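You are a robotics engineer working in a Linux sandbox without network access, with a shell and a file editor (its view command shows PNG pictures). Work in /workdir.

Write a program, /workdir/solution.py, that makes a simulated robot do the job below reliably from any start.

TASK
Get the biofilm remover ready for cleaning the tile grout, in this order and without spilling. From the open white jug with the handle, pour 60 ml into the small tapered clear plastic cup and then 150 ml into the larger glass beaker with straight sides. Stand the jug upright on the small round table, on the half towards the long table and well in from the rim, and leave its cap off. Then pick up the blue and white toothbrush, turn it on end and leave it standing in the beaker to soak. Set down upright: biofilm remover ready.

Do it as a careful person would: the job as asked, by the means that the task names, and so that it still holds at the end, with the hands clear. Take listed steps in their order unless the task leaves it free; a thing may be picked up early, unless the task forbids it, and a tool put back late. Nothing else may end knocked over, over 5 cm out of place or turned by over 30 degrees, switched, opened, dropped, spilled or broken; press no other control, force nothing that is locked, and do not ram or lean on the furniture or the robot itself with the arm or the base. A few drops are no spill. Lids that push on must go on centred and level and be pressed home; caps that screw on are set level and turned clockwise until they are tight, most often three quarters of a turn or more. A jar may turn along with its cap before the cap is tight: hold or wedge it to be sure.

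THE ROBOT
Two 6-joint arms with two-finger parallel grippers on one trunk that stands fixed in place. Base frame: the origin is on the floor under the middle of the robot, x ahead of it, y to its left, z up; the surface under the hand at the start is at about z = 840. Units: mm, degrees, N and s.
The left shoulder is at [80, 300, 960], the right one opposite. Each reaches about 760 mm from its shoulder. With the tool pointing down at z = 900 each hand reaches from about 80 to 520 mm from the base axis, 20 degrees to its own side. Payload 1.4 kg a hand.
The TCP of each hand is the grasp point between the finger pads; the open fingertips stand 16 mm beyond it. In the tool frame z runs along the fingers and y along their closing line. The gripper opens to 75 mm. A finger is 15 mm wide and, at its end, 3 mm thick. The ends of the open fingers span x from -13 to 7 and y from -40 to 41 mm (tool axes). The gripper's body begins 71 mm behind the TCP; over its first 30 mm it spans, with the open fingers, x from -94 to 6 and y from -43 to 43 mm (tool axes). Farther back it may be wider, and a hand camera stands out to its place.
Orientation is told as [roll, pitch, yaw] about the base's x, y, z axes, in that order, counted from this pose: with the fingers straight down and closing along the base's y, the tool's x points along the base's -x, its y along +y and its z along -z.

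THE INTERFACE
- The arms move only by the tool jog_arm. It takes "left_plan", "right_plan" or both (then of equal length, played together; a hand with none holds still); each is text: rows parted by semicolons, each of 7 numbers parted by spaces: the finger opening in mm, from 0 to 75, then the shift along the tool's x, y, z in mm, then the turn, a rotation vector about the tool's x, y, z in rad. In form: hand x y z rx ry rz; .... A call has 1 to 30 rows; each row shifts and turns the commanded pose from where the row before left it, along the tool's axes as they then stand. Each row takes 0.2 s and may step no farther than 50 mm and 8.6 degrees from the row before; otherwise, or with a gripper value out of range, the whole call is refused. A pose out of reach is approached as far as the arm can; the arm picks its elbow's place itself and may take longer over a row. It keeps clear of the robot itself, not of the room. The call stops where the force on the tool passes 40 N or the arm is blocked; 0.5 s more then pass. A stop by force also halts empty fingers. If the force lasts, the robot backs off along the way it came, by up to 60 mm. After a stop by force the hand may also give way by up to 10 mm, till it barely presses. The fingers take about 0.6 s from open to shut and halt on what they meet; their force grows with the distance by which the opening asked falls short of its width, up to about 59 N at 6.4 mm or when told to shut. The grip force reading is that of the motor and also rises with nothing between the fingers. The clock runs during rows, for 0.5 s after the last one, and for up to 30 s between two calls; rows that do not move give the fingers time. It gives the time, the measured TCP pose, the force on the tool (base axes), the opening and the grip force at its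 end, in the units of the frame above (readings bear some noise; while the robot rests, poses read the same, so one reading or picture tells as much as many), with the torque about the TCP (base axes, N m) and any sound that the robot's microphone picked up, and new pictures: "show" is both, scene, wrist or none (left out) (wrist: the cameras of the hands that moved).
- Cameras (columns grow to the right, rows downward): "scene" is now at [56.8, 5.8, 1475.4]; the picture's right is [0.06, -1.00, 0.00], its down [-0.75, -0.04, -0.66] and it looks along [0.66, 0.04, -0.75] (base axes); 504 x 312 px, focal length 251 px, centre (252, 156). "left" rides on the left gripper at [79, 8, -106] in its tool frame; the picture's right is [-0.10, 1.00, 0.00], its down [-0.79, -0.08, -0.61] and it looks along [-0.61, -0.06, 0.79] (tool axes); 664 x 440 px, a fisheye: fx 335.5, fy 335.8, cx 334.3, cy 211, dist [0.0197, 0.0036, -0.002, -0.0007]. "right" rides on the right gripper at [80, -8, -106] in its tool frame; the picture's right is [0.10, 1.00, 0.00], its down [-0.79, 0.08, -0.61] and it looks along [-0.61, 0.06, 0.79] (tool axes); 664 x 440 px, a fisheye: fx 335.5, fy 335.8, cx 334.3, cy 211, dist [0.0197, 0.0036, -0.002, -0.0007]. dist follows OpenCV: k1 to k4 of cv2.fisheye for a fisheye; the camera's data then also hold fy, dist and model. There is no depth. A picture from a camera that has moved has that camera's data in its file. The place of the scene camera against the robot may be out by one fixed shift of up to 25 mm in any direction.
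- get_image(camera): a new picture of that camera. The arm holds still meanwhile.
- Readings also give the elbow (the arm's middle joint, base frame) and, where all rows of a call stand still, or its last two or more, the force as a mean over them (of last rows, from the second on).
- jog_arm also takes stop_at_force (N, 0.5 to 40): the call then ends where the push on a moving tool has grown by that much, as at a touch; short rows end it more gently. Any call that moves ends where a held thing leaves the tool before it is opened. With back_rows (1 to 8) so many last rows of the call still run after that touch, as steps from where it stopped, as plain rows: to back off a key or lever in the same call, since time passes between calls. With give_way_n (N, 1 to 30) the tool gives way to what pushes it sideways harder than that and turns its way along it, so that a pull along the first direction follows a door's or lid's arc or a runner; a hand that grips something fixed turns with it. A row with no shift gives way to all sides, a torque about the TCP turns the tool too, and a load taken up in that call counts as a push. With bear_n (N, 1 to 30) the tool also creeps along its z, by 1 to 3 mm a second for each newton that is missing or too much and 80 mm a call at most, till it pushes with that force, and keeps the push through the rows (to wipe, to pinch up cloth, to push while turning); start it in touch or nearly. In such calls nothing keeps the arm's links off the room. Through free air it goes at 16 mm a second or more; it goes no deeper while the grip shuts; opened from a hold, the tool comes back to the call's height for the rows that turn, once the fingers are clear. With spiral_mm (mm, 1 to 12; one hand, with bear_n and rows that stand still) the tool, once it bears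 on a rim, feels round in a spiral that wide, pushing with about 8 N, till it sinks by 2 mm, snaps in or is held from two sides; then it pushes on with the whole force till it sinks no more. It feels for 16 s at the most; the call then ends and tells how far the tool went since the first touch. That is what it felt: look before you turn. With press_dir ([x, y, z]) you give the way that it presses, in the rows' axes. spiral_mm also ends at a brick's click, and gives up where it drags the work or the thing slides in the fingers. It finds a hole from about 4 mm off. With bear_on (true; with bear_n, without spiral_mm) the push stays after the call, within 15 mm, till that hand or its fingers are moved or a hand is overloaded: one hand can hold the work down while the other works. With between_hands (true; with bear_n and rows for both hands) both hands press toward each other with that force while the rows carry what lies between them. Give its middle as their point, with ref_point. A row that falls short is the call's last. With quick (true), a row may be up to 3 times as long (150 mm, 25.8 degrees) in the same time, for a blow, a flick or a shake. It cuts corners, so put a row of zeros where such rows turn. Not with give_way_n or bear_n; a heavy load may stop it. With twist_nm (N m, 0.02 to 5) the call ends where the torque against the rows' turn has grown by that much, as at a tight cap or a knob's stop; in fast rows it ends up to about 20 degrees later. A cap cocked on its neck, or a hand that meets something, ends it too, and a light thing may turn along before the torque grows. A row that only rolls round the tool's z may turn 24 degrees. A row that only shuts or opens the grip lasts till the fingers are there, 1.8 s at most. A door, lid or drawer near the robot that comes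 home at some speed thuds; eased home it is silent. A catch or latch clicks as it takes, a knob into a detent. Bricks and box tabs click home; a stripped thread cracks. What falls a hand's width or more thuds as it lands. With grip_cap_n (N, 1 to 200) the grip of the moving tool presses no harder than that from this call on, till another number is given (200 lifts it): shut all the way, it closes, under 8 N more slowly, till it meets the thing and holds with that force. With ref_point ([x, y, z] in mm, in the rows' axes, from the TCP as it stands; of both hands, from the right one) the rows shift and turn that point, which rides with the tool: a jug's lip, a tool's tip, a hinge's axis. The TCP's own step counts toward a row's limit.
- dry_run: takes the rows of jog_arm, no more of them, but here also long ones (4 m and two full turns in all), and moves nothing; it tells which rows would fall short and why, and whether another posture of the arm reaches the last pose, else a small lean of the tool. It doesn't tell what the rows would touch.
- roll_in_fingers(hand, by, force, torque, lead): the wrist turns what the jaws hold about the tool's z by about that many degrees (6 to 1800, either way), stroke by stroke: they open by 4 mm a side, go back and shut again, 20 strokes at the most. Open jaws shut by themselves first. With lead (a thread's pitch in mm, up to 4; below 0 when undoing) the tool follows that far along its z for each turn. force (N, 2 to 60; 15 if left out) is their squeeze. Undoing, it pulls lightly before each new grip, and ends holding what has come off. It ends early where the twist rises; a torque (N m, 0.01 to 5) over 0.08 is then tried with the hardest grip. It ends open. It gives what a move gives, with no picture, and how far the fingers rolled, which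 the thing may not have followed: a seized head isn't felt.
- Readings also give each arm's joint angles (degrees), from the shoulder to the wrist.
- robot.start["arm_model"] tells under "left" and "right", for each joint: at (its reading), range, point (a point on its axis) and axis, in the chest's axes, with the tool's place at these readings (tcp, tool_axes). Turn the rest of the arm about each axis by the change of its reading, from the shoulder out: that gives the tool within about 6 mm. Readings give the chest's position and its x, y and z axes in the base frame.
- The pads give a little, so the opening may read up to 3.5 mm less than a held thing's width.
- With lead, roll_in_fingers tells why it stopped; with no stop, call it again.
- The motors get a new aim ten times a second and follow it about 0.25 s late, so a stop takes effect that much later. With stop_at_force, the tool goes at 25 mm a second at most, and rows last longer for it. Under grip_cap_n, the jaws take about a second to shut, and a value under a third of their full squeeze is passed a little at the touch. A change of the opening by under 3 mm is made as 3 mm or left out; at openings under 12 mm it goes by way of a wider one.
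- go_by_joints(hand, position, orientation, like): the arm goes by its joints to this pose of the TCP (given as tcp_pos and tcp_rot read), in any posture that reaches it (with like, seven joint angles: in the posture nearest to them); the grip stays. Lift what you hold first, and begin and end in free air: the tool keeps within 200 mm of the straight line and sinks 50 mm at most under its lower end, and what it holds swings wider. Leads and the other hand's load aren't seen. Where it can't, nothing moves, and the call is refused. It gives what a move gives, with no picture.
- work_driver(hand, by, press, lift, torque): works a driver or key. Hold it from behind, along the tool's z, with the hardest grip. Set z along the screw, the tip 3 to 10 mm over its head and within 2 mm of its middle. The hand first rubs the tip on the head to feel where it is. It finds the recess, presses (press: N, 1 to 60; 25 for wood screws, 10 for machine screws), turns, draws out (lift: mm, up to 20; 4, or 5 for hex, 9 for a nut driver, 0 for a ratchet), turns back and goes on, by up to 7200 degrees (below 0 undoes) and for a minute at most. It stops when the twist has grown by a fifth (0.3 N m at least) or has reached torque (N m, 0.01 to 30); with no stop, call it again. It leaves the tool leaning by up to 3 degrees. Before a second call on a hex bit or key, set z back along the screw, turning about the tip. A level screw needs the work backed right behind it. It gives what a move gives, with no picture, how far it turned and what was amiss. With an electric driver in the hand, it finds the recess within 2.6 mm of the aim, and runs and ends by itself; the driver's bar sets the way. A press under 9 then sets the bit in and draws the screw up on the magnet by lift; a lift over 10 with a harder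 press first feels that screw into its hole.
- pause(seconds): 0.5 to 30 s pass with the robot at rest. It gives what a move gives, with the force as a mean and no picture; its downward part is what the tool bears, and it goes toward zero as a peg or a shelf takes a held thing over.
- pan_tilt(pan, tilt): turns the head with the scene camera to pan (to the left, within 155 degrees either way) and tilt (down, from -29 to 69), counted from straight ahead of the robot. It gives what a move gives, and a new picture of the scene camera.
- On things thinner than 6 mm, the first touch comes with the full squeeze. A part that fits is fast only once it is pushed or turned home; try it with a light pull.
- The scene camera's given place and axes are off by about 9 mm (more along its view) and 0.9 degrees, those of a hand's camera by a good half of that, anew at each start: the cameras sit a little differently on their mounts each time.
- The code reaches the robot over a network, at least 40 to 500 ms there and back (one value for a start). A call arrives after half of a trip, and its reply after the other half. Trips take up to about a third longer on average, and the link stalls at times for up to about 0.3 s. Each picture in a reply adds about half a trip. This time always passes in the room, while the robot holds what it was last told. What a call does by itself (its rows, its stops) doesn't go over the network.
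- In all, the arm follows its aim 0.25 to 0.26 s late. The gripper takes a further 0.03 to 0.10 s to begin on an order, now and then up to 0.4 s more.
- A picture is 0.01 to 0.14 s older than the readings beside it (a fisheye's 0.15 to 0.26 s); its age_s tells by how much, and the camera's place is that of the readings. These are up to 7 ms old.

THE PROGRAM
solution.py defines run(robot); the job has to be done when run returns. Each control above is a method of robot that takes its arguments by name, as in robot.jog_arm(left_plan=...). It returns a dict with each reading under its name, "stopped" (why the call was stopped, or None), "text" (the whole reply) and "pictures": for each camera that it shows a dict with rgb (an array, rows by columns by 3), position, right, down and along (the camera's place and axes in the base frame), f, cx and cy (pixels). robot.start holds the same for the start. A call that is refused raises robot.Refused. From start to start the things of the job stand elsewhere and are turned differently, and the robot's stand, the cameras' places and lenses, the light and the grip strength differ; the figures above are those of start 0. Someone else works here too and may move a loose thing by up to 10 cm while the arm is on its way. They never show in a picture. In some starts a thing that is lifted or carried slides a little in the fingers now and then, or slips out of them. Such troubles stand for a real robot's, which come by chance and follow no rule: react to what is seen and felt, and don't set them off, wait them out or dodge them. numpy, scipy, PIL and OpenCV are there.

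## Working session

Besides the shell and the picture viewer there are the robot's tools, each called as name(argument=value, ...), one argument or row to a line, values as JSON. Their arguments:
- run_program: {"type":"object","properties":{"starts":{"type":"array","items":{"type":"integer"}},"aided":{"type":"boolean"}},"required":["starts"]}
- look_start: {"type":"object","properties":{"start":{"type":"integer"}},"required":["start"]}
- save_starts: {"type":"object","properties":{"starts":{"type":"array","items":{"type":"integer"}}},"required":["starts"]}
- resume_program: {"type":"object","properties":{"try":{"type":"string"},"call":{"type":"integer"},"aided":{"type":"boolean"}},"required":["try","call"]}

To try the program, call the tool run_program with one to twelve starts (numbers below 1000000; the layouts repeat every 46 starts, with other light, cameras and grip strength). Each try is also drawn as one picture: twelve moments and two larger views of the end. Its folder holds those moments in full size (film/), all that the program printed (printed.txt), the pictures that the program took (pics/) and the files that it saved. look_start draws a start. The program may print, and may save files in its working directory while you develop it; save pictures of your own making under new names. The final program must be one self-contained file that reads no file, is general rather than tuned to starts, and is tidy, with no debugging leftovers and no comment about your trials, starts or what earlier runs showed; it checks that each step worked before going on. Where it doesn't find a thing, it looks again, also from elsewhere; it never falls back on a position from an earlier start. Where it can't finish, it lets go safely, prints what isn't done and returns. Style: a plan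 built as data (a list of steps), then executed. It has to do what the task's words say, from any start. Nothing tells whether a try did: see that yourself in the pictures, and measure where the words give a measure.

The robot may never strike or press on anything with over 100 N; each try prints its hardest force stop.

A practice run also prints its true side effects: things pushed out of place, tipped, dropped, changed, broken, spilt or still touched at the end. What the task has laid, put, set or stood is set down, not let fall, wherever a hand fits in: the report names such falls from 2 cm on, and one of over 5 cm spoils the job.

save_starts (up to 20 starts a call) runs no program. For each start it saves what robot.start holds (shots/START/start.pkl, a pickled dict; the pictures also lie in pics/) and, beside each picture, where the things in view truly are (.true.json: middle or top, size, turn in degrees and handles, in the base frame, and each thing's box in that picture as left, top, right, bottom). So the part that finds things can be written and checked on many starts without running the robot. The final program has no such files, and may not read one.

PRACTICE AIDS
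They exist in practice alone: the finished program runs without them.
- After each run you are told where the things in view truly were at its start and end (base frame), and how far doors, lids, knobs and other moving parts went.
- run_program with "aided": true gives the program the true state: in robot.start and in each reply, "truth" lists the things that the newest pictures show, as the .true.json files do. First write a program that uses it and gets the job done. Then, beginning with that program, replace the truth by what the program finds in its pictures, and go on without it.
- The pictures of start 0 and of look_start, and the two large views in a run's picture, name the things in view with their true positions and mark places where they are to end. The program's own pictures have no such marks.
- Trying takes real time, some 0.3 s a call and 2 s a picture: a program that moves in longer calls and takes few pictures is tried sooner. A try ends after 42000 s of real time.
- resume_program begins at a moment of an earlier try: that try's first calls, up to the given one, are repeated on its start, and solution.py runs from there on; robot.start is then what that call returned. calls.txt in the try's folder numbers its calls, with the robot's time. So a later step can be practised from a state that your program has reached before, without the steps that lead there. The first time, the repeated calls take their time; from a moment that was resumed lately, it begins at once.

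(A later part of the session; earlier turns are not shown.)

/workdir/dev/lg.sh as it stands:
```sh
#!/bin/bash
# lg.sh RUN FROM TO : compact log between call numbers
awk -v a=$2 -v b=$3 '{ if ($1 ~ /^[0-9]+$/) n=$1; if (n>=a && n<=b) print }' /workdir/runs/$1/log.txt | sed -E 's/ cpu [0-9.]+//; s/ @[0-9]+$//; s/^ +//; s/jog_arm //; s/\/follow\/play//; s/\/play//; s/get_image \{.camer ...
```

```bash
cd /workdir && cat src/f_arm.py src/d_x_gauge.py
```

```text
# ---------------------------------------------------------------- the arms

class Dropped(Exception):
    """What the hand held has left it."""


class Arm:
    """One arm. `read` is the tool's pose as the motors tell it, `pose` the same corrected by the cameras."""

    def __init__(self, robot, hand):
        self.robot, self.hand = robot, hand
        self.note(robot.start)
        self.command, self.opening = self.read, WIDE_OPEN
        self.offset, self.twist, self.doubt = np.zeros(3), np.eye(3), 3.5

    def note(self, reply):
        self.read = np.array(reply[self.hand + '_tcp_pos'], float), from_angles(*reply[self.hand + '_tcp_rot'])
        self.width, self.squeeze = reply[self.hand + '_width'], reply[self.hand + '_finger_force']
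        self.time = reply['time_s']
        return reply

    @property
    def pose(self):
        return self.read[0] + self.offset, self.read[1] @ self.twist

    def as_read(self, pose):
        return pose[0] - self.offset, pose[1] @ self.twist.T

    def cloud(self):
        return arm_cloud(self.hand, self.pose)

    def picture(self, fingers=True):
        """A view from the hand, blind where its own gripper is, or only the gripper's body."""
        view = View(self.robot.get_image(camera=self.hand)['pictures'][self.hand], self.pose[0])
        view.cover(self.hand, self.width if fingers else 160)
        view.mount = compose(invert(self.read), view.reported)
        view.pose = compose(self.pose, view.mount)
        return view

    def correct(self, pose):
        self.offset, self.twist = pose[0] - self.read[0], self.read[1].T @ pose[1]

    def learn(self, view):
        """Takes over what a corrected picture tells about the tool's true pose."""
        self.correct(compose(view.pose, invert(view.mount)))
        self.offset[2] *= 0.6

    def play(self, commands, **options):
        """Sends commanded poses as rows; False if the arm was stopped on the way."""
        for first in range(0, len(commands), 30):
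            rows = []
            for pose in commands[first:first + 30]:
                shift, rot = compose(invert(self.command), pose)
                rows.append('%.1f %.3f %.3f %.3f %.5f %.5f %.5f' % (self.opening, *shift, *np.radians(turn_of(rot))))
                self.command = pose
            stopped = self.note(self.robot.jog_arm(**{self.hand + '_plan': ';'.join(rows)}, **options))['stopped']
            if stopped:
                self.command = self.read
                if 'held thing left' in stopped:
                    raise Dropped()
                return False
        return True

    def follow(self, poses, step=36.0):
        """Moves through poses by straight steps; False if the arm was stopped."""
        commands, last = [], self.command
        for pose in map(self.as_read, poses):
            count = int(max(np.linalg.norm(pose[0] - last[0]) / (1.3 * step),
                            np.linalg.norm(turn_of(last[1].T @ pose[1])) / 8)) + 1
            commands += [blend(last, pose, (k + 1) / count) for k in range(count)]
            last = pose
        return self.play(commands)

    def settle(self, pose, within=2.5):
        """Makes up for the way in which the soft joints leave the tool off a pose."""
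        for _ in range(2):
            goal = self.as_read(pose)
            miss, askew = goal[0] - self.read[0], turn_of(goal[1] @ self.read[1].T)
            if np.linalg.norm(miss) < within or np.linalg.norm(miss) > 30 or np.linalg.norm(askew) > 7:
                return
            self.play([(self.command[0] + 0.9 * miss, turn(0.7 * askew) @ self.command[1])])

    def shift(self, poses, step=12.0):
        """Like follow, but keeps the allowance that the command has over the tool's present pose."""
        extra = self.command[0] - self.read[0]
        return self.follow([shifted(pose, extra) for pose in poses], step)

    def grip(self, opening, **options):
        self.opening = opening
        self.play([self.command] * 3, **options)

    def jump(self, command, splits=3):
        """Goes by the joints, which a heavy load does not hinder; in halves where the whole way is refused."""
        try:
            reply = self.note(self.robot.go_by_joints(hand=self.hand, position=command[0].tolist(),
                                                      orientation=angles_of(command[1])))
        except self.robot.Refused:
            if not splits:
                return False
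            halfway = chain(self.hand, (joints(self.hand, self.command)[0] + joints(self.hand, command)[0]) / 2)[0]
            return self.jump(halfway, splits - 1) and self.jump(command, splits - 1)
        self.command = self.read if reply['stopped'] else command
        return not reply['stopped']

    def wait(self, seconds):
        self.note(self.robot.pause(seconds=float(np.clip(seconds, 0.5, 30))))


class Load:
    """The jug in the right hand. The joints sag under it and stick, and are commanded so as to allow for both."""
    STICKING = np.array([0.25, 0.7, 0.35, 0.6, 0.3, 0.3])

    def __init__(self, arm, grip):
        self.arm, self.grip, self.weight, self.borne, self.clear = arm, grip, 9.0, 0.0, 0.7
        self.trail = np.array([self.STICKING, -self.STICKING])

    @property
    def pose(self):
        return compose(self.arm.pose, invert(self.grip))

    def sag(self, q):
        return self.weight * give('right', q, place(invert(self.grip), JUG_MASS_CENTRE))

    def check(self):
        if self.arm.width < 45 or self.arm.squeeze < 10:
            raise Dropped()

    def move(self, jug, borne=1.0):
        """Brings the jug to a pose, with the arm bearing a share of its weight."""
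        goal, now, last = (joints('right', pose)[0] for pose in
                           (self.arm.as_read(compose(jug, self.grip)), self.arm.read, self.arm.command))
        rising, moving = (goal > now).astype(int), np.abs(goal - now) > 0.2
        each = np.arange(6)
        slack = np.where(moving, self.trail[rising, each], now - last - self.borne * self.sag(now))
        command = np.clip(goal - borne * self.sag(goal) - slack * (borne == 1), JOINT_LOW, JOINT_HIGH)
        arrived = self.arm.jump(chain('right', command)[0])
        self.check()
        self.borne, then = borne, joints('right', self.arm.read)[0]
        if arrived and borne == 1:
            change = np.where(moving, then - command - self.sag(then) - slack, 0.0)
            self.trail += 0.45 * change
            self.trail[rising, each] += 0.25 * change
        return arrived


# ---------------------------------------------------------------- watching a vessel fill

class Gauge:
    """Watches a vessel from a resting camera. Against the red table, liquid looks greyer than the empty vessel."""

    def __init__(self, view, vessel, pose):
        self.vessel, self.levels = vessel, np.arange(0, vessel.height - 8, 0.5)
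        front, high = bearing(place(invert(pose), view.pose[0])), self.levels[:, None, None]

        def wall(middle, span):
            ways = np.array([towards(middle + aside) for aside in np.linspace(-span, span, 41)])
            return place(pose, vessel.inner(high) * ways + high * UP)

        floor = [ring(k / 10 * vessel.inner(0), vessel.floor, count=4 * k) for k in range(1, 9)]
        self.parts = wall(front + 180, 55), wall(front, 70)[6:50], place(pose, np.vstack(floor))
        self.zero([view])

    def redness(self, view):
        """How red the far wall, the foot of the near wall and the floor look."""
        light = [np.log(lookup(blur(view.rgb, 0.7), view.project(part)) + 4) for part in self.parts]
        return [part[..., 0] - part[..., 1:].mean(-1) for part in light]

    def zero(self, views):
        self.empty = [np.mean(parts, axis=0) for parts in zip(*map(self.redness, views))]

    def is_gone(self, view):
        """Whether the bare table shows where the vessel stood."""
        return np.percentile((self.redness(view)[1] - self.empty[1]).mean(0), 75) > 0.12

    def read(self, view, before):
        """Volumes, and how well each suits a picture; `before` is what the vessel held when the gauge was zeroed."""
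        wall, _, floor = (old - new for old, new in zip(self.empty, self.redness(view)))
        rows, volumes = np.median(wall, axis=1), self.vessel.volume(self.levels)
        padded = np.pad(rows, 10, 'edge')
        edge = np.array([padded[k + 3:k + 10].mean() - padded[k + 11:k + 20].mean() for k in range(len(rows))])
        peak = np.clip(edge / np.maximum(maximum_filter1d(edge, 17), self.vessel.faint), 0, 1) ** 4
        return volumes, self.weigh(peak, volumes - before, None if before else floor.mean() - np.median(rows) > 0.025)

    @staticmethod
    def weigh(peak, gains, wet):
        above = np.array([peak[k + 9:k + 60].max(initial=0) for k in range(len(peak))])
        top = peak * (1 - 0.9 * above)
        fit = 0.01 + gaussian_filter1d(top, 3.0) + 0.5 * gaussian_filter1d(top, 12.0) + 0.03 * (1 - peak.max()) * (gains < 4)
        chance = 0.98 - 0.96 * np.exp(-np.maximum(gains, 0) / 1.5)
        return fit if wet is None else fit * (chance if wet else 1 - chance)


class Flow:
    """What has run into a vessel: many guesses at the tilt where the jug begins to pour and at how freely it runs.

    The stream grows about with the square of the liquid that stands above the lip.
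    """
    COUNT = 5000

    def __init__(self, onset, ml_a_degree, poured, when, tilt):
        noise = np.random.default_rng(0).standard_normal((4, self.COUNT))
        self.onset, self.ml_a_degree = onset + 3.0 * noise[0], ml_a_degree * np.exp(0.12 * noise[1])
        self.freeness, self.lag = 0.00114 * np.exp(0.35 * noise[2]), 0.25 * np.exp(0.4 * noise[3])
        self.poured, self.belief = np.full(self.COUNT, poured), np.zeros(self.COUNT)
        self.time, self.tilts = when, [(when, tilt)]

    @property
    def tilt(self):
        return self.tilts[-1][1]

    def tipped(self, when, tilt):
        """Notes a move of the jug by the time at which its call ended."""
        self.tilts += [(when - 0.5, self.tilt), (when - 0.2, tilt)]

    def likely(self, values, share=0.5):
        """The value that a share of the guesses, weighed by the readings, lies below."""
        order = np.argsort(values)
        weights = np.cumsum(np.exp(self.belief[order] - self.belief.max()))
        return float(values[order[np.searchsorted(weights, share * weights[-1])]])

    def stream(self, tilt, poured):
        return self.freeness * np.maximum(self.ml_a_degree * (tilt - self.onset) - poured, 0) ** 2

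    def volumes(self, when):
        poured, span = self.poured, np.maximum(when - self.time, 0) / 16
        for step in range(16):
            tilt = np.interp(self.time + (step + 0.5) * span - self.lag, *zip(*self.tilts))
            stream = self.stream(tilt, poured)
            poured = poured + span * stream / (1 + span * np.sqrt(self.freeness * stream))
        return poured

    def forecast(self, when):
        """The volume and the last stream, were the jug tipped back at a time."""
        poured = self.volumes(when + self.lag)
        return self.likely(poured), self.likely(self.stream(self.tilt, poured))

    def tilt_for(self, stream, when):
        """The tilt that gives about so many ml a second, and by no likely guess much more than twice that."""
        poured = self.volumes(when)
        return min(self.likely(self.onset + (poured + np.sqrt(times * stream / self.freeness)) / self.ml_a_degree, share)
                   for times, share in ((1.0, 0.4), (2.0, 0.06)))

    def weigh(self, when, volumes, fit):
        """Takes in a reading of the gauge; older ones fade."""
        self.poured, self.time = self.volumes(when), when
        self.belief = 0.85 * self.belief + np.log(np.interp(self.poured, volumes, fit))
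```

```bash
cd /workdir && cat src/e_plan.py
```

```text
# ---------------------------------------------------------------- planning: free moves and looks

PARK = {'left': (np.array([300.0, 380.0, 1030.0]), aim(15, 80)),
        'right': (np.array([250.0, -520.0, 1030.0]), aim(-48, 80))}


def joint_line(hand, start, goal):
    """Poses, each a short step from the last, on the way along which all joints turn evenly."""
    first, last = joints(hand, start)[0], joints(hand, goal)[0]
    coarse = [chain(hand, q)[0] for q in np.linspace(first, last, 9)]
    steps = max(max(np.linalg.norm(b[0] - a[0]) / 36, np.linalg.norm(turn_of(a[1].T @ b[1])) / 6.5)
                for a, b in zip(coarse, coarse[1:]))
    return [chain(hand, q)[0] for q in np.linspace(first, last, int(8 * steps) + 2)[1:]]


def plan_travel(hand, start, goal, posts, other, carried=np.zeros((0, 3))):
    """Poses of a way that keeps the arm and what it carries off the table, the posts and the other arm."""
    tree = cKDTree(other)

    def clearance(pose):
        cloud = np.vstack([arm_cloud(hand, pose), place(pose, carried)])
        return min(room(cloud, posts), cloud[:, 2].min() - TABLE,
                   tree.query(cloud, distance_upper_bound=60)[0].min() - 15)

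    def drawn_in(pose, back, up):
        return shifted(pose, up * UP + back * towards(bearing(ARM_BASE[hand] - pose[0])))

    def leg(a, b):
        key = id(a), id(b)
        if key not in legs:
            way = joint_line(hand, a, b)
            legs[key] = way, min(map(clearance, way))
        return legs[key]

    detours = ((0, 60), (50, 50), (110, 30), (50, 140), (150, 110), (220, 60))
    firsts, lasts = ([[]] + [[pose] for pose in (drawn_in(end, *detour) for detour in detours) if ease(hand, pose) > 3]
                     for end in (start, goal))
    halfway = (joints(hand, start)[0] + joints(hand, goal)[0]) / 2 + [0, -10, -10, 0, 0, 0]
    scattered = [chain(hand, q)[0] for q in halfway + np.random.default_rng(0).normal(0, 20, (24, 6))]
    middles = [[], [PARK[hand]]] + [[pose] for pose in scattered if ease(hand, pose) > 3 and clearance(pose) > 40]
    routes = sorted(([start] + first + middle + last + [goal] for first in firsts for middle in middles for last in lasts),
                    key=lambda stops: sum(50 + np.linalg.norm(b[0] - a[0]) for a, b in zip(stops, stops[1:])))
    wanted, best, legs = min(25.0, clearance(start) - 2, clearance(goal) - 2), (0.0, None), {}
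    for stops in routes:
        ways, rooms = zip(*(leg(a, b) for a, b in zip(stops, stops[1:])))
        if min(rooms) >= wanted:
            return sum(ways, [])
        best = max(best, (min(rooms), sum(ways, [])), key=lambda one: one[0])
    if best[1] is None:
        raise Trouble('the %s arm has no clear way' % hand)
    return best[1]


def camera_at(hand, spot, azimuth, dip):
    """Tool pose that puts the hand's camera on a spot."""
    rot = aim(azimuth, dip)
    return spot - rot @ CAMERA_ON_TOOL[hand], rot


def plan_look(hand, target, azimuth, distance, slope, posts):
    """A pose whose camera sees a point from as near as may be to an azimuth, a distance and a slope."""
    options = [(abs(aside) + farther / 3 + 1.5 * abs(steeper) + 0.6 * abs(askew), aside, farther, steeper, askew)
               for aside in range(-60, 61, 10) for farther in range(0, 301, 25)
               for steeper in (-16, -8, 0, 8) for askew in (-20, 0, 20)]
    for _, aside, farther, steeper, askew in sorted(options):
        sight = aim(azimuth + aside, slope + steeper)[:, 2]
        pose = camera_at(hand, target - (distance + farther) * sight, azimuth + aside + askew, slope + steeper + 27)
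        if ease(hand, pose) > 12:
            cloud = arm_cloud(hand, pose)
            if min(room(cloud, posts), cloud[:, 2].min() - TABLE) > 40:
                return pose
    raise Trouble('the %s hand has no place to look from' % hand)


# ---------------------------------------------------------------- planning: taking the jug

def body_grip(depth, dip):
    """The tool in the jug's frame, across the body from behind, so far ahead of the jug's back."""
    return np.array([depth - 63.5, 0.0, 122.0 - 0.9 * dip]), aim(0, dip)


BODY_GRIPS = [body_grip(depth, dip) for depth in (46, 37) for dip in (13, 0)]


def neck_grip(azimuth, dip):
    return NECK - 7 * UP - 3 * towards(azimuth), aim(azimuth, dip)


def approach(jug, grip):
    """The tool well behind the jug and a little high, just behind it, and in the grip."""
    pose, outside = compose(jug, grip), grip[0][0] + 63.5 + 16
    return [shifted(pose, high * UP - back * jug[1][:, 0]) for back, high in ((outside + 42, 28), (outside + 14, 3), (0, 0))]


def can_take(jug, grip, posts, spare=12.0):
    """Whether the right hand can go in and out behind the jug, and lift it."""
    poses = approach(jug, grip)
    return (min(ease('right', pose) for pose in poses + [shifted(poses[-1], 70 * UP)]) > spare
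            and min(room(place(pose, HAND_CLOUD), posts) for pose in poses) > 10)


def plan_twist(jug, body, posts, table):
    """One stroke that turns the standing jug by its neck towards where a body grip can take it: grip and jug poses."""
    heading, best = heading_of(jug), (np.inf, None, None)
    slides = [np.zeros(3)] + [far * towards(way) for far in (12, 24) for way in range(0, 360, 45)]

    def handy(pose):
        return (ease('right', pose) > 14 and ease('right', backed(pose, 50)) > 6
                and room(place(pose, HAND_CLOUD), posts) > 20)

    grips = [(max(0.0, 50 - abs(abs(azimuth) - 90)) * weight + 5 * (dip < 30), neck_grip(azimuth, dip))
             for dip, weight in ((38, 0.3), (28, 0.7)) for azimuth in range(-170, 181, 10)]
    grips = [(awkward, grip) for awkward, grip in grips if handy(compose(jug, grip))]
    for sense in (-1, 1):
        good = [can_take((jug[0], rz(heading + sense * angle)), body, posts) for angle in range(0, 360, 4)]
        need = 4 * max(range(4, 90), key=lambda k: sum(good[k - 3:k + 4]) - k / 90)
        for slide in slides:
            way = [(jug[0] + slide * min(1.0, angle / min(need, 50)), rz(heading + sense * angle))
                   for angle in np.linspace(0, need, need // 7 + 2)]
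            feet = np.vstack([place(pose, JUG_FOOT) for pose in way[1:]])
            cost = (8 * max(0.0, 16 - min(room(feet, posts), inside(table, feet).min())) + np.linalg.norm(slide)
                    + 0.3 * need + 30 * (not can_take(way[-1], body, posts)))
            for awkward, grip in grips:
                if cost + awkward < best[0]:
                    count = next((k for k, pose in enumerate(way) if not handy(compose(pose, grip))), len(way))
                    left = need * (len(way) - count) / (len(way) - 1)
                    if count > 2:
                        best = min(best, (cost + awkward + left + 15 * (left > 15), grip, way[:count]), key=lambda one: one[0])
    if best[1] is None:
        raise Trouble('the jug cannot be reached by its neck')
    return best[1:]


def plan_stand(grip, posts, table, brush):
    """Poses for the jug on the small table's half towards the long table, the best first.

    They keep away from the rim and from other things, and leave the hand room to take the toothbrush.
    """
    spots = place(table, block((-36, 170), (-150, 150), (0, 0), 12)[::2])
    others = [post for post in posts if post[3] > 30]
    grips = [g for g in UPENDING_GRIPS + MOVING_GRIPS if first_grip(brush, [g], others, 10) is not None][:6:5]
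    hands = [place(compose(brush, g), hand_cloud(BRUSH_OPENING)) for g in grips]
    found = []
    for spot in spots[inside(table, spots) > 95]:
        ahead = place(invert(table), spot)[0]
        for heading in radial(spot) + np.arange(-70, 81, 10):
            jug = (spot, rz(heading))
            foot = place(jug, JUG_FOOT)
            free, rim = room(foot, posts), inside(table, foot).min()
            if free > 10 and rim > 45:
                handy = max([room(hand, posts_of('jug', jug)) for hand in hands], default=30.0)
                found.append((0.15 * max(0, 32 - free) ** 2 + max(0, 15 - ahead) + max(0, -ahead) + max(0, 22 - handy)
                              + 0.3 * max(0, 95 - rim) + 0.1 * abs(heading - radial(spot)), jug))
    return (jug for _, jug in sorted(found, key=lambda one: one[0]) if can_take(jug, grip, posts))


# ---------------------------------------------------------------- planning: the pours

LIP_GAP, LIP_AHEAD = 21.0, 2.0


class Stance:
    """The jug by the place of its lip, its heading, the side that it tips to (from the spout) and its tilt."""

    def __init__(self, lip, heading, side, tilt):
        self.lip, self.heading, self.side, self.tilt = np.array(lip, float), heading, side, tilt

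    def but(self, **changes):
        return Stance(**{**vars(self), **changes})

    def toward(self, other, share):
        return Stance(**{k: v + share * (getattr(other, k) - v) for k, v in vars(self).items()})

    def pose(self):
        rot = rz(self.heading + self.side) @ ry(self.tilt) @ rz(-self.side)
        return self.lip - rot @ lip_on_jug(self.side), rot

    def raised(self, by):
        return self.but(lip=self.lip + by * UP)


def lip_on_jug(side):
    return NECK + NECK_RADIUS * towards(side)


def upright(jug, side):
    """The stance of an upright jug."""
    return Stance(place(jug, lip_on_jug(side)), heading_of(jug), side, 0.0)


def beside(stance):
    """The upright jug where a tilted one has its body."""
    return upright((on_table(place(stance.pose(), [0, 0, 70])), rz(stance.heading)), stance.side)


class Site:
    """What the held jug has to keep clear of: the low things, which it is lifted over, and the pail."""

    def __init__(self, places, grip):
        self.grip, self.cloud = grip, np.vstack([JUG_CLOUD, place(grip, HAND_CLOUD)])
        self.pail = places['pail'][0]
        self.low = [post for name in places if name not in ('pail', 'jug') for post in posts_of(name, places[name])]

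    def spare(self, stance):
        return ease('right', compose(stance.pose(), self.grip))

    def free(self, stance):
        return THINGS['pail'].room(place(stance.pose(), self.cloud) - self.pail)

    def headroom(self, stance, side, floor):
        return headroom(place(stance.pose(), self.cloud), self.low, side, floor)

    def carry(self, start, goal, margin=28.0):
        """Stances from one to another, lifted so that the whole way between them is clear; None if there is none."""
        legs = int(max(np.linalg.norm((goal.lip - start.lip)[:2]) / 90, abs(goal.heading - start.heading) / 25,
                       abs(goal.tilt - start.tilt) / 22)) + 1
        wanted = min(12.0, self.free(start) - 3, self.free(goal) - 3)
        for detour in (0, 30, 60, 90, 120):
            fine = []
            for share in np.linspace(0, 1, 4 * legs + 1):
                stance = start.toward(goal, share)
                stance = stance.but(lip=stance.lip - detour * math.sin(math.pi * share) * towards(radial(stance.lip)))
                fine.append(stance.raised(TABLE - place(stance.pose(), self.cloud)[:, 2].min()))
            lifts = [margin - self.headroom(stance, 20, 10.0) for stance in fine]
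            way = [fine[k].raised(max(lifts[max(0, k - 4):k + 5])) for k in range(0, len(fine), 4)]
            between = [way[k // 4].toward(way[min(legs, k // 4 + 1)], k % 4 / 4) for k in range(1, len(fine))]
            if min(map(self.free, between)) > max(wanted, 0) and min(map(self.spare, way)) > 0:
                return way
        return None


class Pour:
    """A way of pouring: the lip stays over the middle of a vessel, as low as the jug and the hand allow."""

    def __init__(self, site, name, spot, heading, side):
        self.site, self.name, self.spot, self.heading, self.side = site, name, spot, heading, side
        self.onset = float(np.interp(side, [20, 40, 60, 80, 100], [55.5, 59.2, 65.3, 72.9, 79.7]))
        self.ml_a_degree = float(np.interp(side, [20, 60, 90], [36, 30, 28]))
        self.onset += (name == 'beaker') * 60 / self.ml_a_degree
        self.lip = on_table(spot, THINGS[name].height + LIP_GAP) + LIP_AHEAD * towards(heading + side)
        self.lip = max((self.at(self.onset + more).lip for more in (2, 8)), key=lambda lip: lip[2])

    def at(self, tilt):
        stance = Stance(self.lip, self.heading, self.side, tilt)
        margin = np.interp(self.onset - tilt, [0, 30], [9, 22])
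        return stance.raised(max(0.0, margin - self.site.headroom(stance, margin / 2, 5.0)))

    def poised(self):
        """Half tilted and a little high, where the holding hand's camera sees the vessel too."""
        stance = self.at(44.0)
        return stance.raised(max(0.0, self.lip[2] + 25 - stance.lip[2]))

    def stances(self):
        return [self.poised()] + [self.at(self.onset + more) for more in (-9, 2, 8)]


def plan_pours(site, name, vessel, short=0.0):
    """Cost and way of the pours that clear everything, the lowest and roomiest first.

    Where the arm cannot bring the lip over the vessel's middle, the pours fall a little short of it.
    """
    ahead, found = radial(vessel), []
    for side in range(30, 101, 5):
        for heading in ahead + np.arange(-51, 45, 3):
            rough = Stance(on_table(vessel, 115), heading, side, 48 + 0.3 * side)
            if site.spare(rough) > -8 and site.free(rough) > -15:
                pour = Pour(site, name, vessel, heading, side)
                stances = pour.stances()[1:]
                spare, free = min(map(site.spare, stances)), min(map(site.free, stances))
                if spare > 0 and free > 3:
                    found.append((pour.lip[2] - TABLE + 0.3 * abs(90 - side) + 0.1 * abs(heading - ahead) + 8 * short
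                                  + max(0, 20 - free) ** 2 / 8 + max(0, 16 - spare) ** 2 / 8, pour))
    if not found and short < 12:
        return plan_pours(site, name, vessel - 4 * towards(ahead - 30), short + 4)
    return sorted(found, key=lambda one: one[0])


def plan_watch(vessel, busy, posts):
    """A pose for the left hand from which it sees into a vessel (x, y, radius, height) against the bare table.

    The hand and its line of sight keep clear of the busy points.
    """
    tree, foot = cKDTree(busy), on_table(vessel)
    others = [post for post in posts if np.hypot(post[0] - vessel[0], post[1] - vessel[1]) > 1]
    options = []
    for azimuth in range(80, 205, 5):
        marks = foot + block((-0.8 * vessel[2],) * 2, (-15, 15), (0.2 * vessel[3], 0.55 * vessel[3]))[::2] @ rz(azimuth).T
        for height in (110, 135, 160, 185, 210):
            for distance in range(200, 480, 12):
                eye = foot + distance * towards(azimuth) + height * UP
                dip = math.degrees(math.atan2(height, distance - vessel[2])) + 7
                poses = [camera_at('left', eye, azimuth + 180 + askew, dip) for askew in (0, -7, 7)]
                pose = next((pose for pose in poses if ease('left', pose) > 10), None)
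                if pose is not None:
                    rays = eye + (marks - eye)[:, None] * np.linspace(0.1, 1.5, 30)[:, None]
                    hits = within(rays, others)
                    hidden = tree.query(rays[:, :16].reshape(-1, 3), distance_upper_bound=16)[0].min() < 15
                    options.append((math.hypot(distance, height) + 4 * max(0, 42 - dip) + 300 * hidden
                                    + 130 * hits[:, :19].any(1).mean() + 150 * hits[:, 19:].any(1).mean(), pose))
    for _, pose in sorted(options, key=lambda one: one[0]):
        cloud = arm_cloud('left', pose)
        if room(cloud, posts) > 25 and tree.query(cloud, distance_upper_bound=45)[0].min() > 40:
            return pose
    raise Trouble('the left hand has no place to watch from')


# ---------------------------------------------------------------- planning: the toothbrush

def brush_grip(along, azimuth, dip, lean=0.0):
    """The tool in the toothbrush's frame, on the blue grip, with the fingertips just on the table."""
    rot = rx(lean) @ aim(azimuth, dip)
    tips = np.array([[7.0, 0.0, 16.0], [-13.0, 0.0, 16.0]]) @ rot.T
    return np.array([along, 0.0, 0.0]) - tips[np.argmin(tips[:, 2])], rot


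# With the first grips the hand can stand the brush head down; with the others it can only move it on the table.
UPENDING_GRIPS = [brush_grip(-42, 180, dip, lean) for lean in (0, 7, -7, 13, -13) for dip in (98, 91)]
MOVING_GRIPS = [brush_grip(along, azimuth, dip) for dip in (62, 55, 48, 41, 34) for along in (-28, -10)
                for azimuth in (180, 0)]


def first_grip(brush, grips, posts, spare):
    """The first of the grips with which the right hand can come down on the toothbrush and lift it."""
    for grip in grips:
        pose = compose(brush, grip)
        if (ease('right', pose) > spare and ease('right', shifted(pose, 45 * UP)) > spare / 2
                and room(place(pose, hand_cloud(BRUSH_OPENING)), posts) > 8):
            return grip
    return None


def plan_relay(grip, posts, table):
    """A place to lay the held toothbrush from which it can be taken with an upending grip."""
    spots = place(table, block((-340, 200), (-240, 240), (0, 0), 20)[::2])
    spots = spots[(inside(table, spots) > 30) & (np.linalg.norm((spots - ARM_BASE['right'])[:, :2], axis=1) < 580)]
    found = []
    for spot in spots:
        for heading in range(0, 360, 15):
            brush = (spot, rz(heading))
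            cloud = place(brush, BRUSH_CLOUD)
            free = min(room(cloud, posts), inside(table, cloud).min())
            if free > 25 and first_grip(brush, [grip], posts, 16) is not None:
                for rank, second in enumerate(UPENDING_GRIPS[::2]):
                    if first_grip(brush, [second], posts, 16) is not None:
                        spare = min(ease('right', compose(brush, g)) for g in (grip, second))
                        found.append((5 * rank + max(0, 40 - spare) + 0.5 * max(0, 55 - free), brush))
                        break
    if not found:
        raise Trouble('there is no place to lay the toothbrush for a new grip')
    return min(found, key=lambda one: one[0])[1]


def head_down(tip, azimuth, lean):
    """The toothbrush's pose with the tip of its head at a point, its handle leaning along an azimuth."""
    rot = rz(azimuth) @ ry(90 + lean) @ rx(180)
    return tip - rot @ BRUSH_TIP, rot


def plan_dip(beaker, grip, posts):
    """The azimuth from which the hand has most room to lower the toothbrush into the beaker."""
    found = []
    for azimuth in radial(beaker) + np.arange(-50, 51, 5):
        poses = [compose(head_down(beaker + high * UP, azimuth, lean), grip)
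                 for high, lean in ((120, 0), (50, 0), (0, 0), (0, 10))]
        poses.append(shifted(poses[-1], -70 * towards(azimuth)))
        spare = min(ease('right', pose) for pose in poses)
        free = min(room(place(pose, hand_cloud(BRUSH_OPENING)), posts) for pose in poses)
        found.append((min(spare, 25) + min(free, 35) - 100 * (min(spare, free) < 4), azimuth))
    value, azimuth = max(found)
    if value < 0:
        raise Trouble('the hand cannot reach over the beaker')
    return azimuth
```

```bash
cd /workdir && for s in 1; do grep -E '##|Stopped|ready' runs/026_start$s/log.txt | sed -E 's/ cpu [0-9.]+//; s/^ +\. [a-z_]+ //; s/  +/ /g' | cut -c1-170 | head -90; done
```

```text
## survey () @0
## take_jug () @50
## pour ('cup', 60.0) @218
## WATCH cup az 115 dist 313 high 161 far redness [21.4 26.2 25.7 22. -0.4] @232
## PLAN cup side 90 heading -3 lip z 89 onset 76.3 grip [-17.3 2.4 115.9] @232
## LIP cup true lip-vessel [ 3.2 17. 174.6] believed-true [ 3.3 -6.6 2.5] tilt 45.3 true 47.9 turn err [ 2.6 -1.2 -2.1] @272
## LIP cup true lip-vessel [ -3.7 11.3 167.4] believed-true [ 4. -5.9 3.2] tilt 44.8 true 47.2 turn err [ 2.4 -0.4 -2.3] @280
## LIP cup true lip-vessel [ -2.3 8.5 126.7] believed-true [ 5. -7.7 0.7] tilt 67.2 true 67.2 turn err [-0. -0.1 -0.8] @322
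## TIP 71.0 got 66.8 trip 0.18 true 67.1 lip ahead/aside/z [ 6.9 2.1 128.9] @606
## READ t 109.68 tilt 66.8 best -2 (0.06) poured 0.0 [0 0] stream 0.0 onset 76.2 k 1.14 @635
## TIP 70.8 got 66.9 trip 0.18 true 67.4 lip ahead/aside/z [ 6.8 2.6 129.3] @700
## READ t 110.99 tilt 66.9 best -2 (0.18) poured 0.0 [0 0] stream 0.0 onset 76.2 k 1.14 @731
## TIP 70.9 got 66.9 trip 0.18 true 67.2 lip ahead/aside/z [ 6.8 2.5 127.9] @794
## READ t 112.28 tilt 66.9 best -2 (0.44) poured 0.0 [0 0] stream 0.0 onset 76.2 k 1.14 @819
## TIP 70.9 got 67.0 trip 0.18 true 67.1 lip ahead/aside/z [ 6.9 3.1 128.9] @874
## READ t 113.60 tilt 67.0 best -2 (0.42) poured 0.0 [0 0] stream 0.0 onset 76.2 k 1.14 @902
## TIP 71.0 got 67.1 trip 0.18 true 66.9 lip ahead/aside/z [ 5.2 2.2 130.1] @959
## READ t 114.99 tilt 67.1 best -2 (0.69) poured 0.0 [0 0] stream 0.0 onset 76.2 k 1.14 @984
## TIP 71.1 got 67.3 trip 0.18 true 66.9 lip ahead/aside/z [ 5.2 2.2 130.1] @1042
## READ t 116.27 tilt 67.3 best -2 (0.40) poured 0.0 [0 0] stream 0.0 onset 76.2 k 1.14 @1075
## TIP 71.3 got 68.0 trip 0.18 true 67.6 lip ahead/aside/z [ 5.7 2.1 129.1] @1135
## READ t 117.58 tilt 68.0 best 26 (0.51) poured 0.0 [0 0] stream 0.0 onset 76.2 k 1.14 @1165
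## TROUBLE the jug met something on its way @1277
## TROUBLE the left hand has no place to watch from @1931
## WATCH cup az 119 dist 370 high 155 far redness [30.4 29.9 29. 19.2 34. ] @2290
## WATCH cup az 101 dist 347 high 130 far redness [24.4 18.4 11.8 11.9 9.3] @2302
## TROUBLE there is no way to pour into the cup @2304
Stopped: there is no way to pour into the cup. Not done: pour 60 ml into the cup; pour 150 ml into the beaker; stand the jug on the small table; after; pick up the toothb
## END @2441
```

```bash
cd /workdir && dev/lg.sh 026_start1 60 130 190 | head -90; cat dev/log1.py
```

```text
60 t=98.4 go_by_joints right _move2/move/jump [623.1, -107.6, 1004.8] w 60.8 
61 IMG right carry/g/see_load/picture
. locate jug 0.85 moved [-0.1 0.7 4. ] turn [0.2 0.9 -0.4]
. see_load True grip [-16.5 2. 115.1] pivot [-0.4 11.9 0.3]
62 t=99.7 go_by_joints right _move2/move/jump [621.9, -96.3, 993.6] w 60.8 
63 IMG right carry/g/see_load/picture
. locate jug 0.85 moved [0.1 -0.5 -0.8] turn [-0.1 -0.1 -0. ]
. see_load True grip [-16.6 2. 116.1] pivot [-0.3 12. 0.4]
64 t=101.0 go_by_joints right _move2/move/jump [623.9, -83.7, 988.6] w 60.8 
65 IMG right <genexpr>/g/sight_lip/picture
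66 IMG left <genexpr>/g/sight_lip/picture
. locate jug 0.86 moved [-0.1 1.3 0.3] turn [-0.1 -0. -0.1]
. see_load True grip [-16.5 1.3 114.9] pivot [-0.3 11.9 0.5]
. is_gone False -0.017
. locate jug 0.51 moved [6.2 9. -12.9] turn [-1.8 2.7 0.7]
. locate cup 0.51 moved [0.1 -5.1 12.5] turn 
. fuse [6.1 8.1 -12.9] from [array([6.2, 9. , -12.9]), array([-0.1, 5.1, -12.5])]
. sight_lip ## LIP cup true lip-vessel [3.2 17. 174.6] believed-true [3.3 -6.6 2.5] tilt 45.3 true 47.9 turn err [2.6 -1.2 -2.1]
67 t=102.9 go_by_joints right _move2/move/jump [618.6, -90.7, 980.3] w 60.8 
68 IMG right <genexpr>/g/sight_lip/picture
69 IMG left <genexpr>/g/sight_lip/picture
. locate jug 0.85 moved [0.6 -0.6 0.6] turn [0.2 0. -0. ]
. see_load True grip [-17.1 2.2 114.9] pivot [-0.4 11.8 0.5]
. is_gone False -0.024
. locate jug 0.58 moved [-1.3 4. -1. ] turn [-0.6 1.1 0.4]
. locate cup 0.56 moved [2.9 -4.7 0.2] turn 
. fuse [-1.3 3.9 -0.8] from [array([-1.3, 4. , -1. ]), array([-2.9, 4.7, -0.2])]
. sight_lip ## LIP cup true lip-vessel [-3.7 11.3 167.4] believed-true [4. -5.9 3.2] tilt 44.8 true 47.2 turn err [2.4 -0.4 -2.3]
70 t=104.9 go_by_joints right _move2/move/jump [620.1, -104.2, 961.8] w 60.8 
71 IMG right <genexpr>/g/sight_lip/picture
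72 IMG left <genexpr>/g/sight_lip/picture
. locate jug 0.76 moved [5.6 -1. 1.6] turn [-0.4 -0.4 0.9]
. see_load True grip [-22.9 3.7 115. ] pivot [-0.1 12.8 0.5]
. is_gone False -0.006
. locate jug 0.61 moved [-0.4 -9.2 -3.9] turn [-3. 1.1 1. ]
. locate cup 0.00 moved [0. 0. 0.] turn 
. fuse [-2.8 -2.9 -2.8] from [array([-0.4, -9.2, -3.9])]
. sight_lip ## LIP cup true lip-vessel [-2.3 8.5 126.7] believed-true [5. -7.7 0.7] tilt 67.2 true 67.2 turn err [-0. -0.1 -0.8]
73 t=106.8 pause right dose/__init__/wait [620.1, -104.2, 961.7] w 60.8 
74 IMG left pour/dose/__init__/picture
75 IMG left pour/dose/__init__/picture
76 IMG left pour/dose/__init__/picture
77 t=108.5 pause right dose/__init__/wait [620.1, -104.3, 961.7] w 60.8 
78 t=109.4 go_by_joints right _move2/move/jump [616.6, -101.1, 961.5] w 60.8 
. tip ## TIP 71.0 got 66.8 trip 0.18 true 67.1 lip ahead/aside/z [6.9 2.1 128.9]
79 IMG left dose/g/read/picture
. read ## READ t 109.68 tilt 66.8 best -2 (0.06) poured 0.0 [0 0] stream 0.0 onset 76.2 k 1.14
80 t=110.7 go_by_joints right _move2/move/jump [616.7, -101.5, 960.4] w 60.8 
. tip ## TIP 70.8 got 66.9 trip 0.18 true 67.4 lip ahead/aside/z [6.8 2.6 129.3]
81 IMG left dose/g/read/picture
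. read ## READ t 110.99 tilt 66.9 best -2 (0.18) poured 0.0 [0 0] stream 0.0 onset 76.2 k 1.14
82 t=112.0 go_by_joints right _move2/move/jump [616.7, -101.5, 959.5] w 60.8 
. tip ## TIP 70.9 got 66.9 trip 0.18 true 67.2 lip ahead/aside/z [6.8 2.5 127.9]
83 IMG left dose/g/read/picture
. read ## READ t 112.28 tilt 66.9 best -2 (0.44) poured 0.0 [0 0] stream 0.0 onset 76.2 k 1.14
84 t=113.3 go_by_joints right _move2/move/jump [616.7, -102.6, 958.5] w 60.8 
. tip ## TIP 70.9 got 67.0 trip 0.18 true 67.1 lip ahead/aside/z [6.9 3.1 128.9]
85 IMG left dose/g/read/picture
. read ## READ t 113.60 tilt 67.0 best -2 (0.42) poured 0.0 [0 0] stream 0.0 onset 76.2 k 1.14
86 t=114.7 go_by_joints right _move2/move/jump [615.8, -101.6, 957.3] w 60.8 
. tip ## TIP 71.0 got 67.1 trip 0.18 true 66.9 lip ahead/aside/z [5.2 2.2 130.1]
87 IMG left dose/g/read/picture
. read ## READ t 114.99 tilt 67.1 best -2 (0.69) poured 0.0 [0 0] stream 0.0 onset 76.2 k 1.14
88 t=116.0 go_by_joints right _move2/move/jump [616.5, -102.6, 957.2] w 60.8 
. tip ## TIP 71.1 got 67.3 trip 0.18 true 66.9 lip ahead/aside/z [5.2 2.2 130.1]
89 IMG left dose/g/read/picture
. read ## READ t 116.27 tilt 67.3 best -2 (0.40) poured 0.0 [0 0] stream 0.0 onset 76.2 k 1.14
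90 t=117.3 go_by_joints right _move2/move/jump [616.1, -102.9, 956.3] w 60.8 
. tip ## TIP 71.3 got 68.0 trip 0.18 true 67.6 lip ahead/aside/z [5.7 2.1 129.1]
91 IMG left dose/g/read/picture
. read ## READ t 117.58 tilt 68.0 best 26 (0.51) poured 0.0 [0 0] stream 0.0 onset 76.2 k 1.14
92 t=119.1 go_by_joints right _move2/move/jump [604.1, -111.9, 895.0] w 61.0 STOPPED stopped (right hand): the force on the tool passed its limit at 40 N (the readings are from after the sto
## TROUBLE the jug met something on its way
93 t=120.1 go_by_joints right _move2/move/jump [594.6, -117.9, 916.8] w 60.8 
94 IMG right carry/g/see_load/picture
. locate jug 0.81 moved [-2.5 -5. -0.1] turn [-1.1 0.3 -0.4]
. see_load True grip [-20.9 2.7 120.1] pivot [1. 12.3 0.4]
95 t=121.5 go_by_joints right _move2/move/jump [597.6, -138.4, 978.7] w 60.8 
96 IMG right carry/g/see_load/picture
. locate jug 0.79 moved [-3.9 0.8 -1.2] turn [-0. 0. 0.3]
. see_load True grip [-17.1 0.9 120.2] pivot [1.1 12.6 0.3]
97 t=122.9 go_by_joints right _move2/move/jump [606.6, -144.6, 1001.8] w 60.8 
98 IMG right carry/g/see_load/picture
. locate jug 0.74 moved [-0.4 -4.8 -4.7] turn [0.3 0. -0.3]
. see_load True grip [-17.2 1.5 126.9] pivot [0.7 12.3 0.4]
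99 t=124.3 go_by_joints right _move2/move/jump [604.9, -151.8, 1021.9] w 60.8 
100 IMG right carry/g/see_load/picture
. locate jug 0.76 moved [0. 0.8 0.6] turn [0.2 0.3 -0.3]
. see_load True grip [-17.1 1. 126. ] pivot [0.6 11.9 0.6]
101 t=125.6 go_by_joints right _move2/move/jump [610.2, -151.6, 1033.1] w 60.8 
# logging of perception against the truth (where aided)
_J=[]; _i4=Job.__init__
def _init4(s,robot): _i4(s,robot); _J.append(s)
Job.__init__=_init4
def _name(t): return [k for k,v in THINGS.items() if v is t][0]
def _err(name,pose):
    try: t=true_pose(_J[0].robot,name)
    except Exception: return ''
    return 'err %s %s'%((pose[0]-t[0])[:2],'' if THINGS[name].round else '%.0f'%wrap(heading_of(pose)-heading_of(t)))
def _wrap(name,say,owner=None):
    f=getattr(owner,name) if owner else globals()[name]
    def g(*a,**k):
        t=time.process_time(); r=f(*a,**k)
        try: print('      .',name,say(r,*a,**k),'cpu %.1f'%(time.process_time()-t))
        except Exception as e: print('      .',name,'log failed',repr(e))
        return r
    setattr(owner,name,g) if owner else globals().__setitem__(name,g)
_wrap('find_table',lambda r,v:'%s %.0f %.2f'%(r[0][0],heading_of(r[0]),r[1]))
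_wrap('level_by_planks',lambda r,v,t,d:'%.2f turn %s shift %s'%(r,turn_of(v.pose[1]@v.reported[1].T),v.pose[0]-v.reported[0]))
_wrap('match',lambda r,*a:'%s %.2f'%r)
_wrap('nudge',lambda r,v,t,p,d:'%s %.2f moved %s %s'%(_name(t),r[1],(r[0][0]-p[0])[:2],_err(_name(t),r[0])))
_wrap('search',lambda r,v,t,*a:'%s %.2f %s'%(_name(t),r[1],_err(_name(t),r[0])))
_wrap('locate',lambda r,v,t,p,*a:'%s %.2f moved %s turn %s'%(_name(t),r[1],place(r[0],a[0])-place(p,a[0]),'' if t.round else turn_of(r[0][1]@p[1].T)))
_wrap('fuse',lambda r,s,d:'%s from %s'%(r,[x[0] for x in s]))
_wrap('find',lambda r,s,n,*a:'%s %s %s'%(n,r,_err(n,s.places[n]) if r else ''),Job)
_wrap('close_look',lambda r,s,*a:'%s offset %s'%(r,s.right.offset),Job)
_wrap('brush_stands',lambda r,s:r,Job)
def _lip(r,s,pour,*a):
    if not s.robot.truth: return ''
    t=true_jug(s.robot,s.load.pose[1]); b=s.load.pose; l=lip_on_jug(pour.side); v=true_pose(s.robot,pour.name)[0]
    return '## LIP %s true lip-vessel %s believed-true %s tilt %.1f true %.1f turn err %s'%(pour.name,place(t,l)-v,place(b,l)-s.places[pour.name][0]-place(t,l)+v,s.stance(pour.side).tilt,math.degrees(math.acos(t[1][2,2])),turn_of(b[1]@t[1].T))
_wrap('sight_lip',_lip,Job)
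_wrap('prepare',lambda r,s,n:'## PLAN %s side %d heading %.0f lip z %.0f onset %.1f grip %s'%(n,r[0].side,r[0].heading,r[0].lip[2]-TABLE,r[0].onset,s.load.grip[0]),Job)
_att=Job.attempt
def _att2(s,step,args): print('##',step.__name__,args); return _att(s,step,args)
Job.attempt=_att2
_ti=Trouble.__init__
def _ti2(s,*a): _ti(s,*a); print('## TROUBLE',*a)
Trouble.__init__=_ti2
def _di(s,*a): print('## DROPPED')
Dropped.__init__=_di
_wrap('see_load',lambda r,s,*a:'%s grip %s pivot %s'%(r,s.load.grip[0],turn_of(s.load.grip[1]@aim(0,0).T)),Job)
def _gone(r,s,v): return '%s %.3f'%(r,np.percentile((s.redness(v)[1]-s.empty[1]).mean(0),75))
_wrap('is_gone',_gone,Gauge)
def _watch(r,s,name,busy):
    e=compose(s.left.pose,(CAMERA_ON_TOOL['left'],np.eye(3)))[0]-s.places[name][0]; s.tag=(name,'watch'); s.gauges=getattr(s,'gauges',[])+[r]
    return '## WATCH %s az %.0f dist %.0f high %.0f far redness %s'%(name,bearing(e),np.hypot(*e[:2]),e[2],100*np.median(r.empty[0][10:100:20],axis=1))
_wrap('watch',_watch,Job)
def _read(r,s,after):
    f=s.flow; vol,fit=s.gauge.last; s.job.tag=(s.pour.name,f.tilt)
    _REC[-1].update(dose=dict(name=s.pour.name,when=f.time,tilts=list(f.tilts),trip=s.trip,poured=s.job.poured[s.pour.name],onset=s.pour.onset,m=s.pour.ml_a_degree,side=s.pour.side,vol=vol,fit=fit))
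    return '## READ t %.2f tilt %.1f best %.0f (%.2f) poured %.1f [%.0f %.0f] stream %.1f onset %.1f k %.2f'%(f.time,f.tilt,vol[fit.argmax()],fit.max(),f.likely(f.poured),f.likely(f.poured,.1),f.likely(f.poured,.9),f.likely(f.stream(f.tilt,f.poured)),f.likely(f.onset),1000*f.likely(f.freeness))
_gr=Gauge.read
def _gr2(s,*a): s.last=_gr(s,*a); return s.last
Gauge.read=_gr2
_wrap('read',_read,Dose)
def _tip(r,s,tilt):
    j=s.job; out='## TIP %.1f got %.1f trip %.2f'%(tilt,s.flow.tilt,s.trip)
    if j.robot.truth:
        t=true_jug(j.robot,j.load.pose[1]); d=place(t,lip_on_jug(s.pour.side))-true_pose(j.robot,s.pour.name)[0]
        out+=' true %.1f lip ahead/aside/z %s'%(math.degrees(math.acos(t[1][2,2])),d@rz(s.pour.heading+s.pour.side))
    return out
_wrap('tip',_tip,Dose)
```

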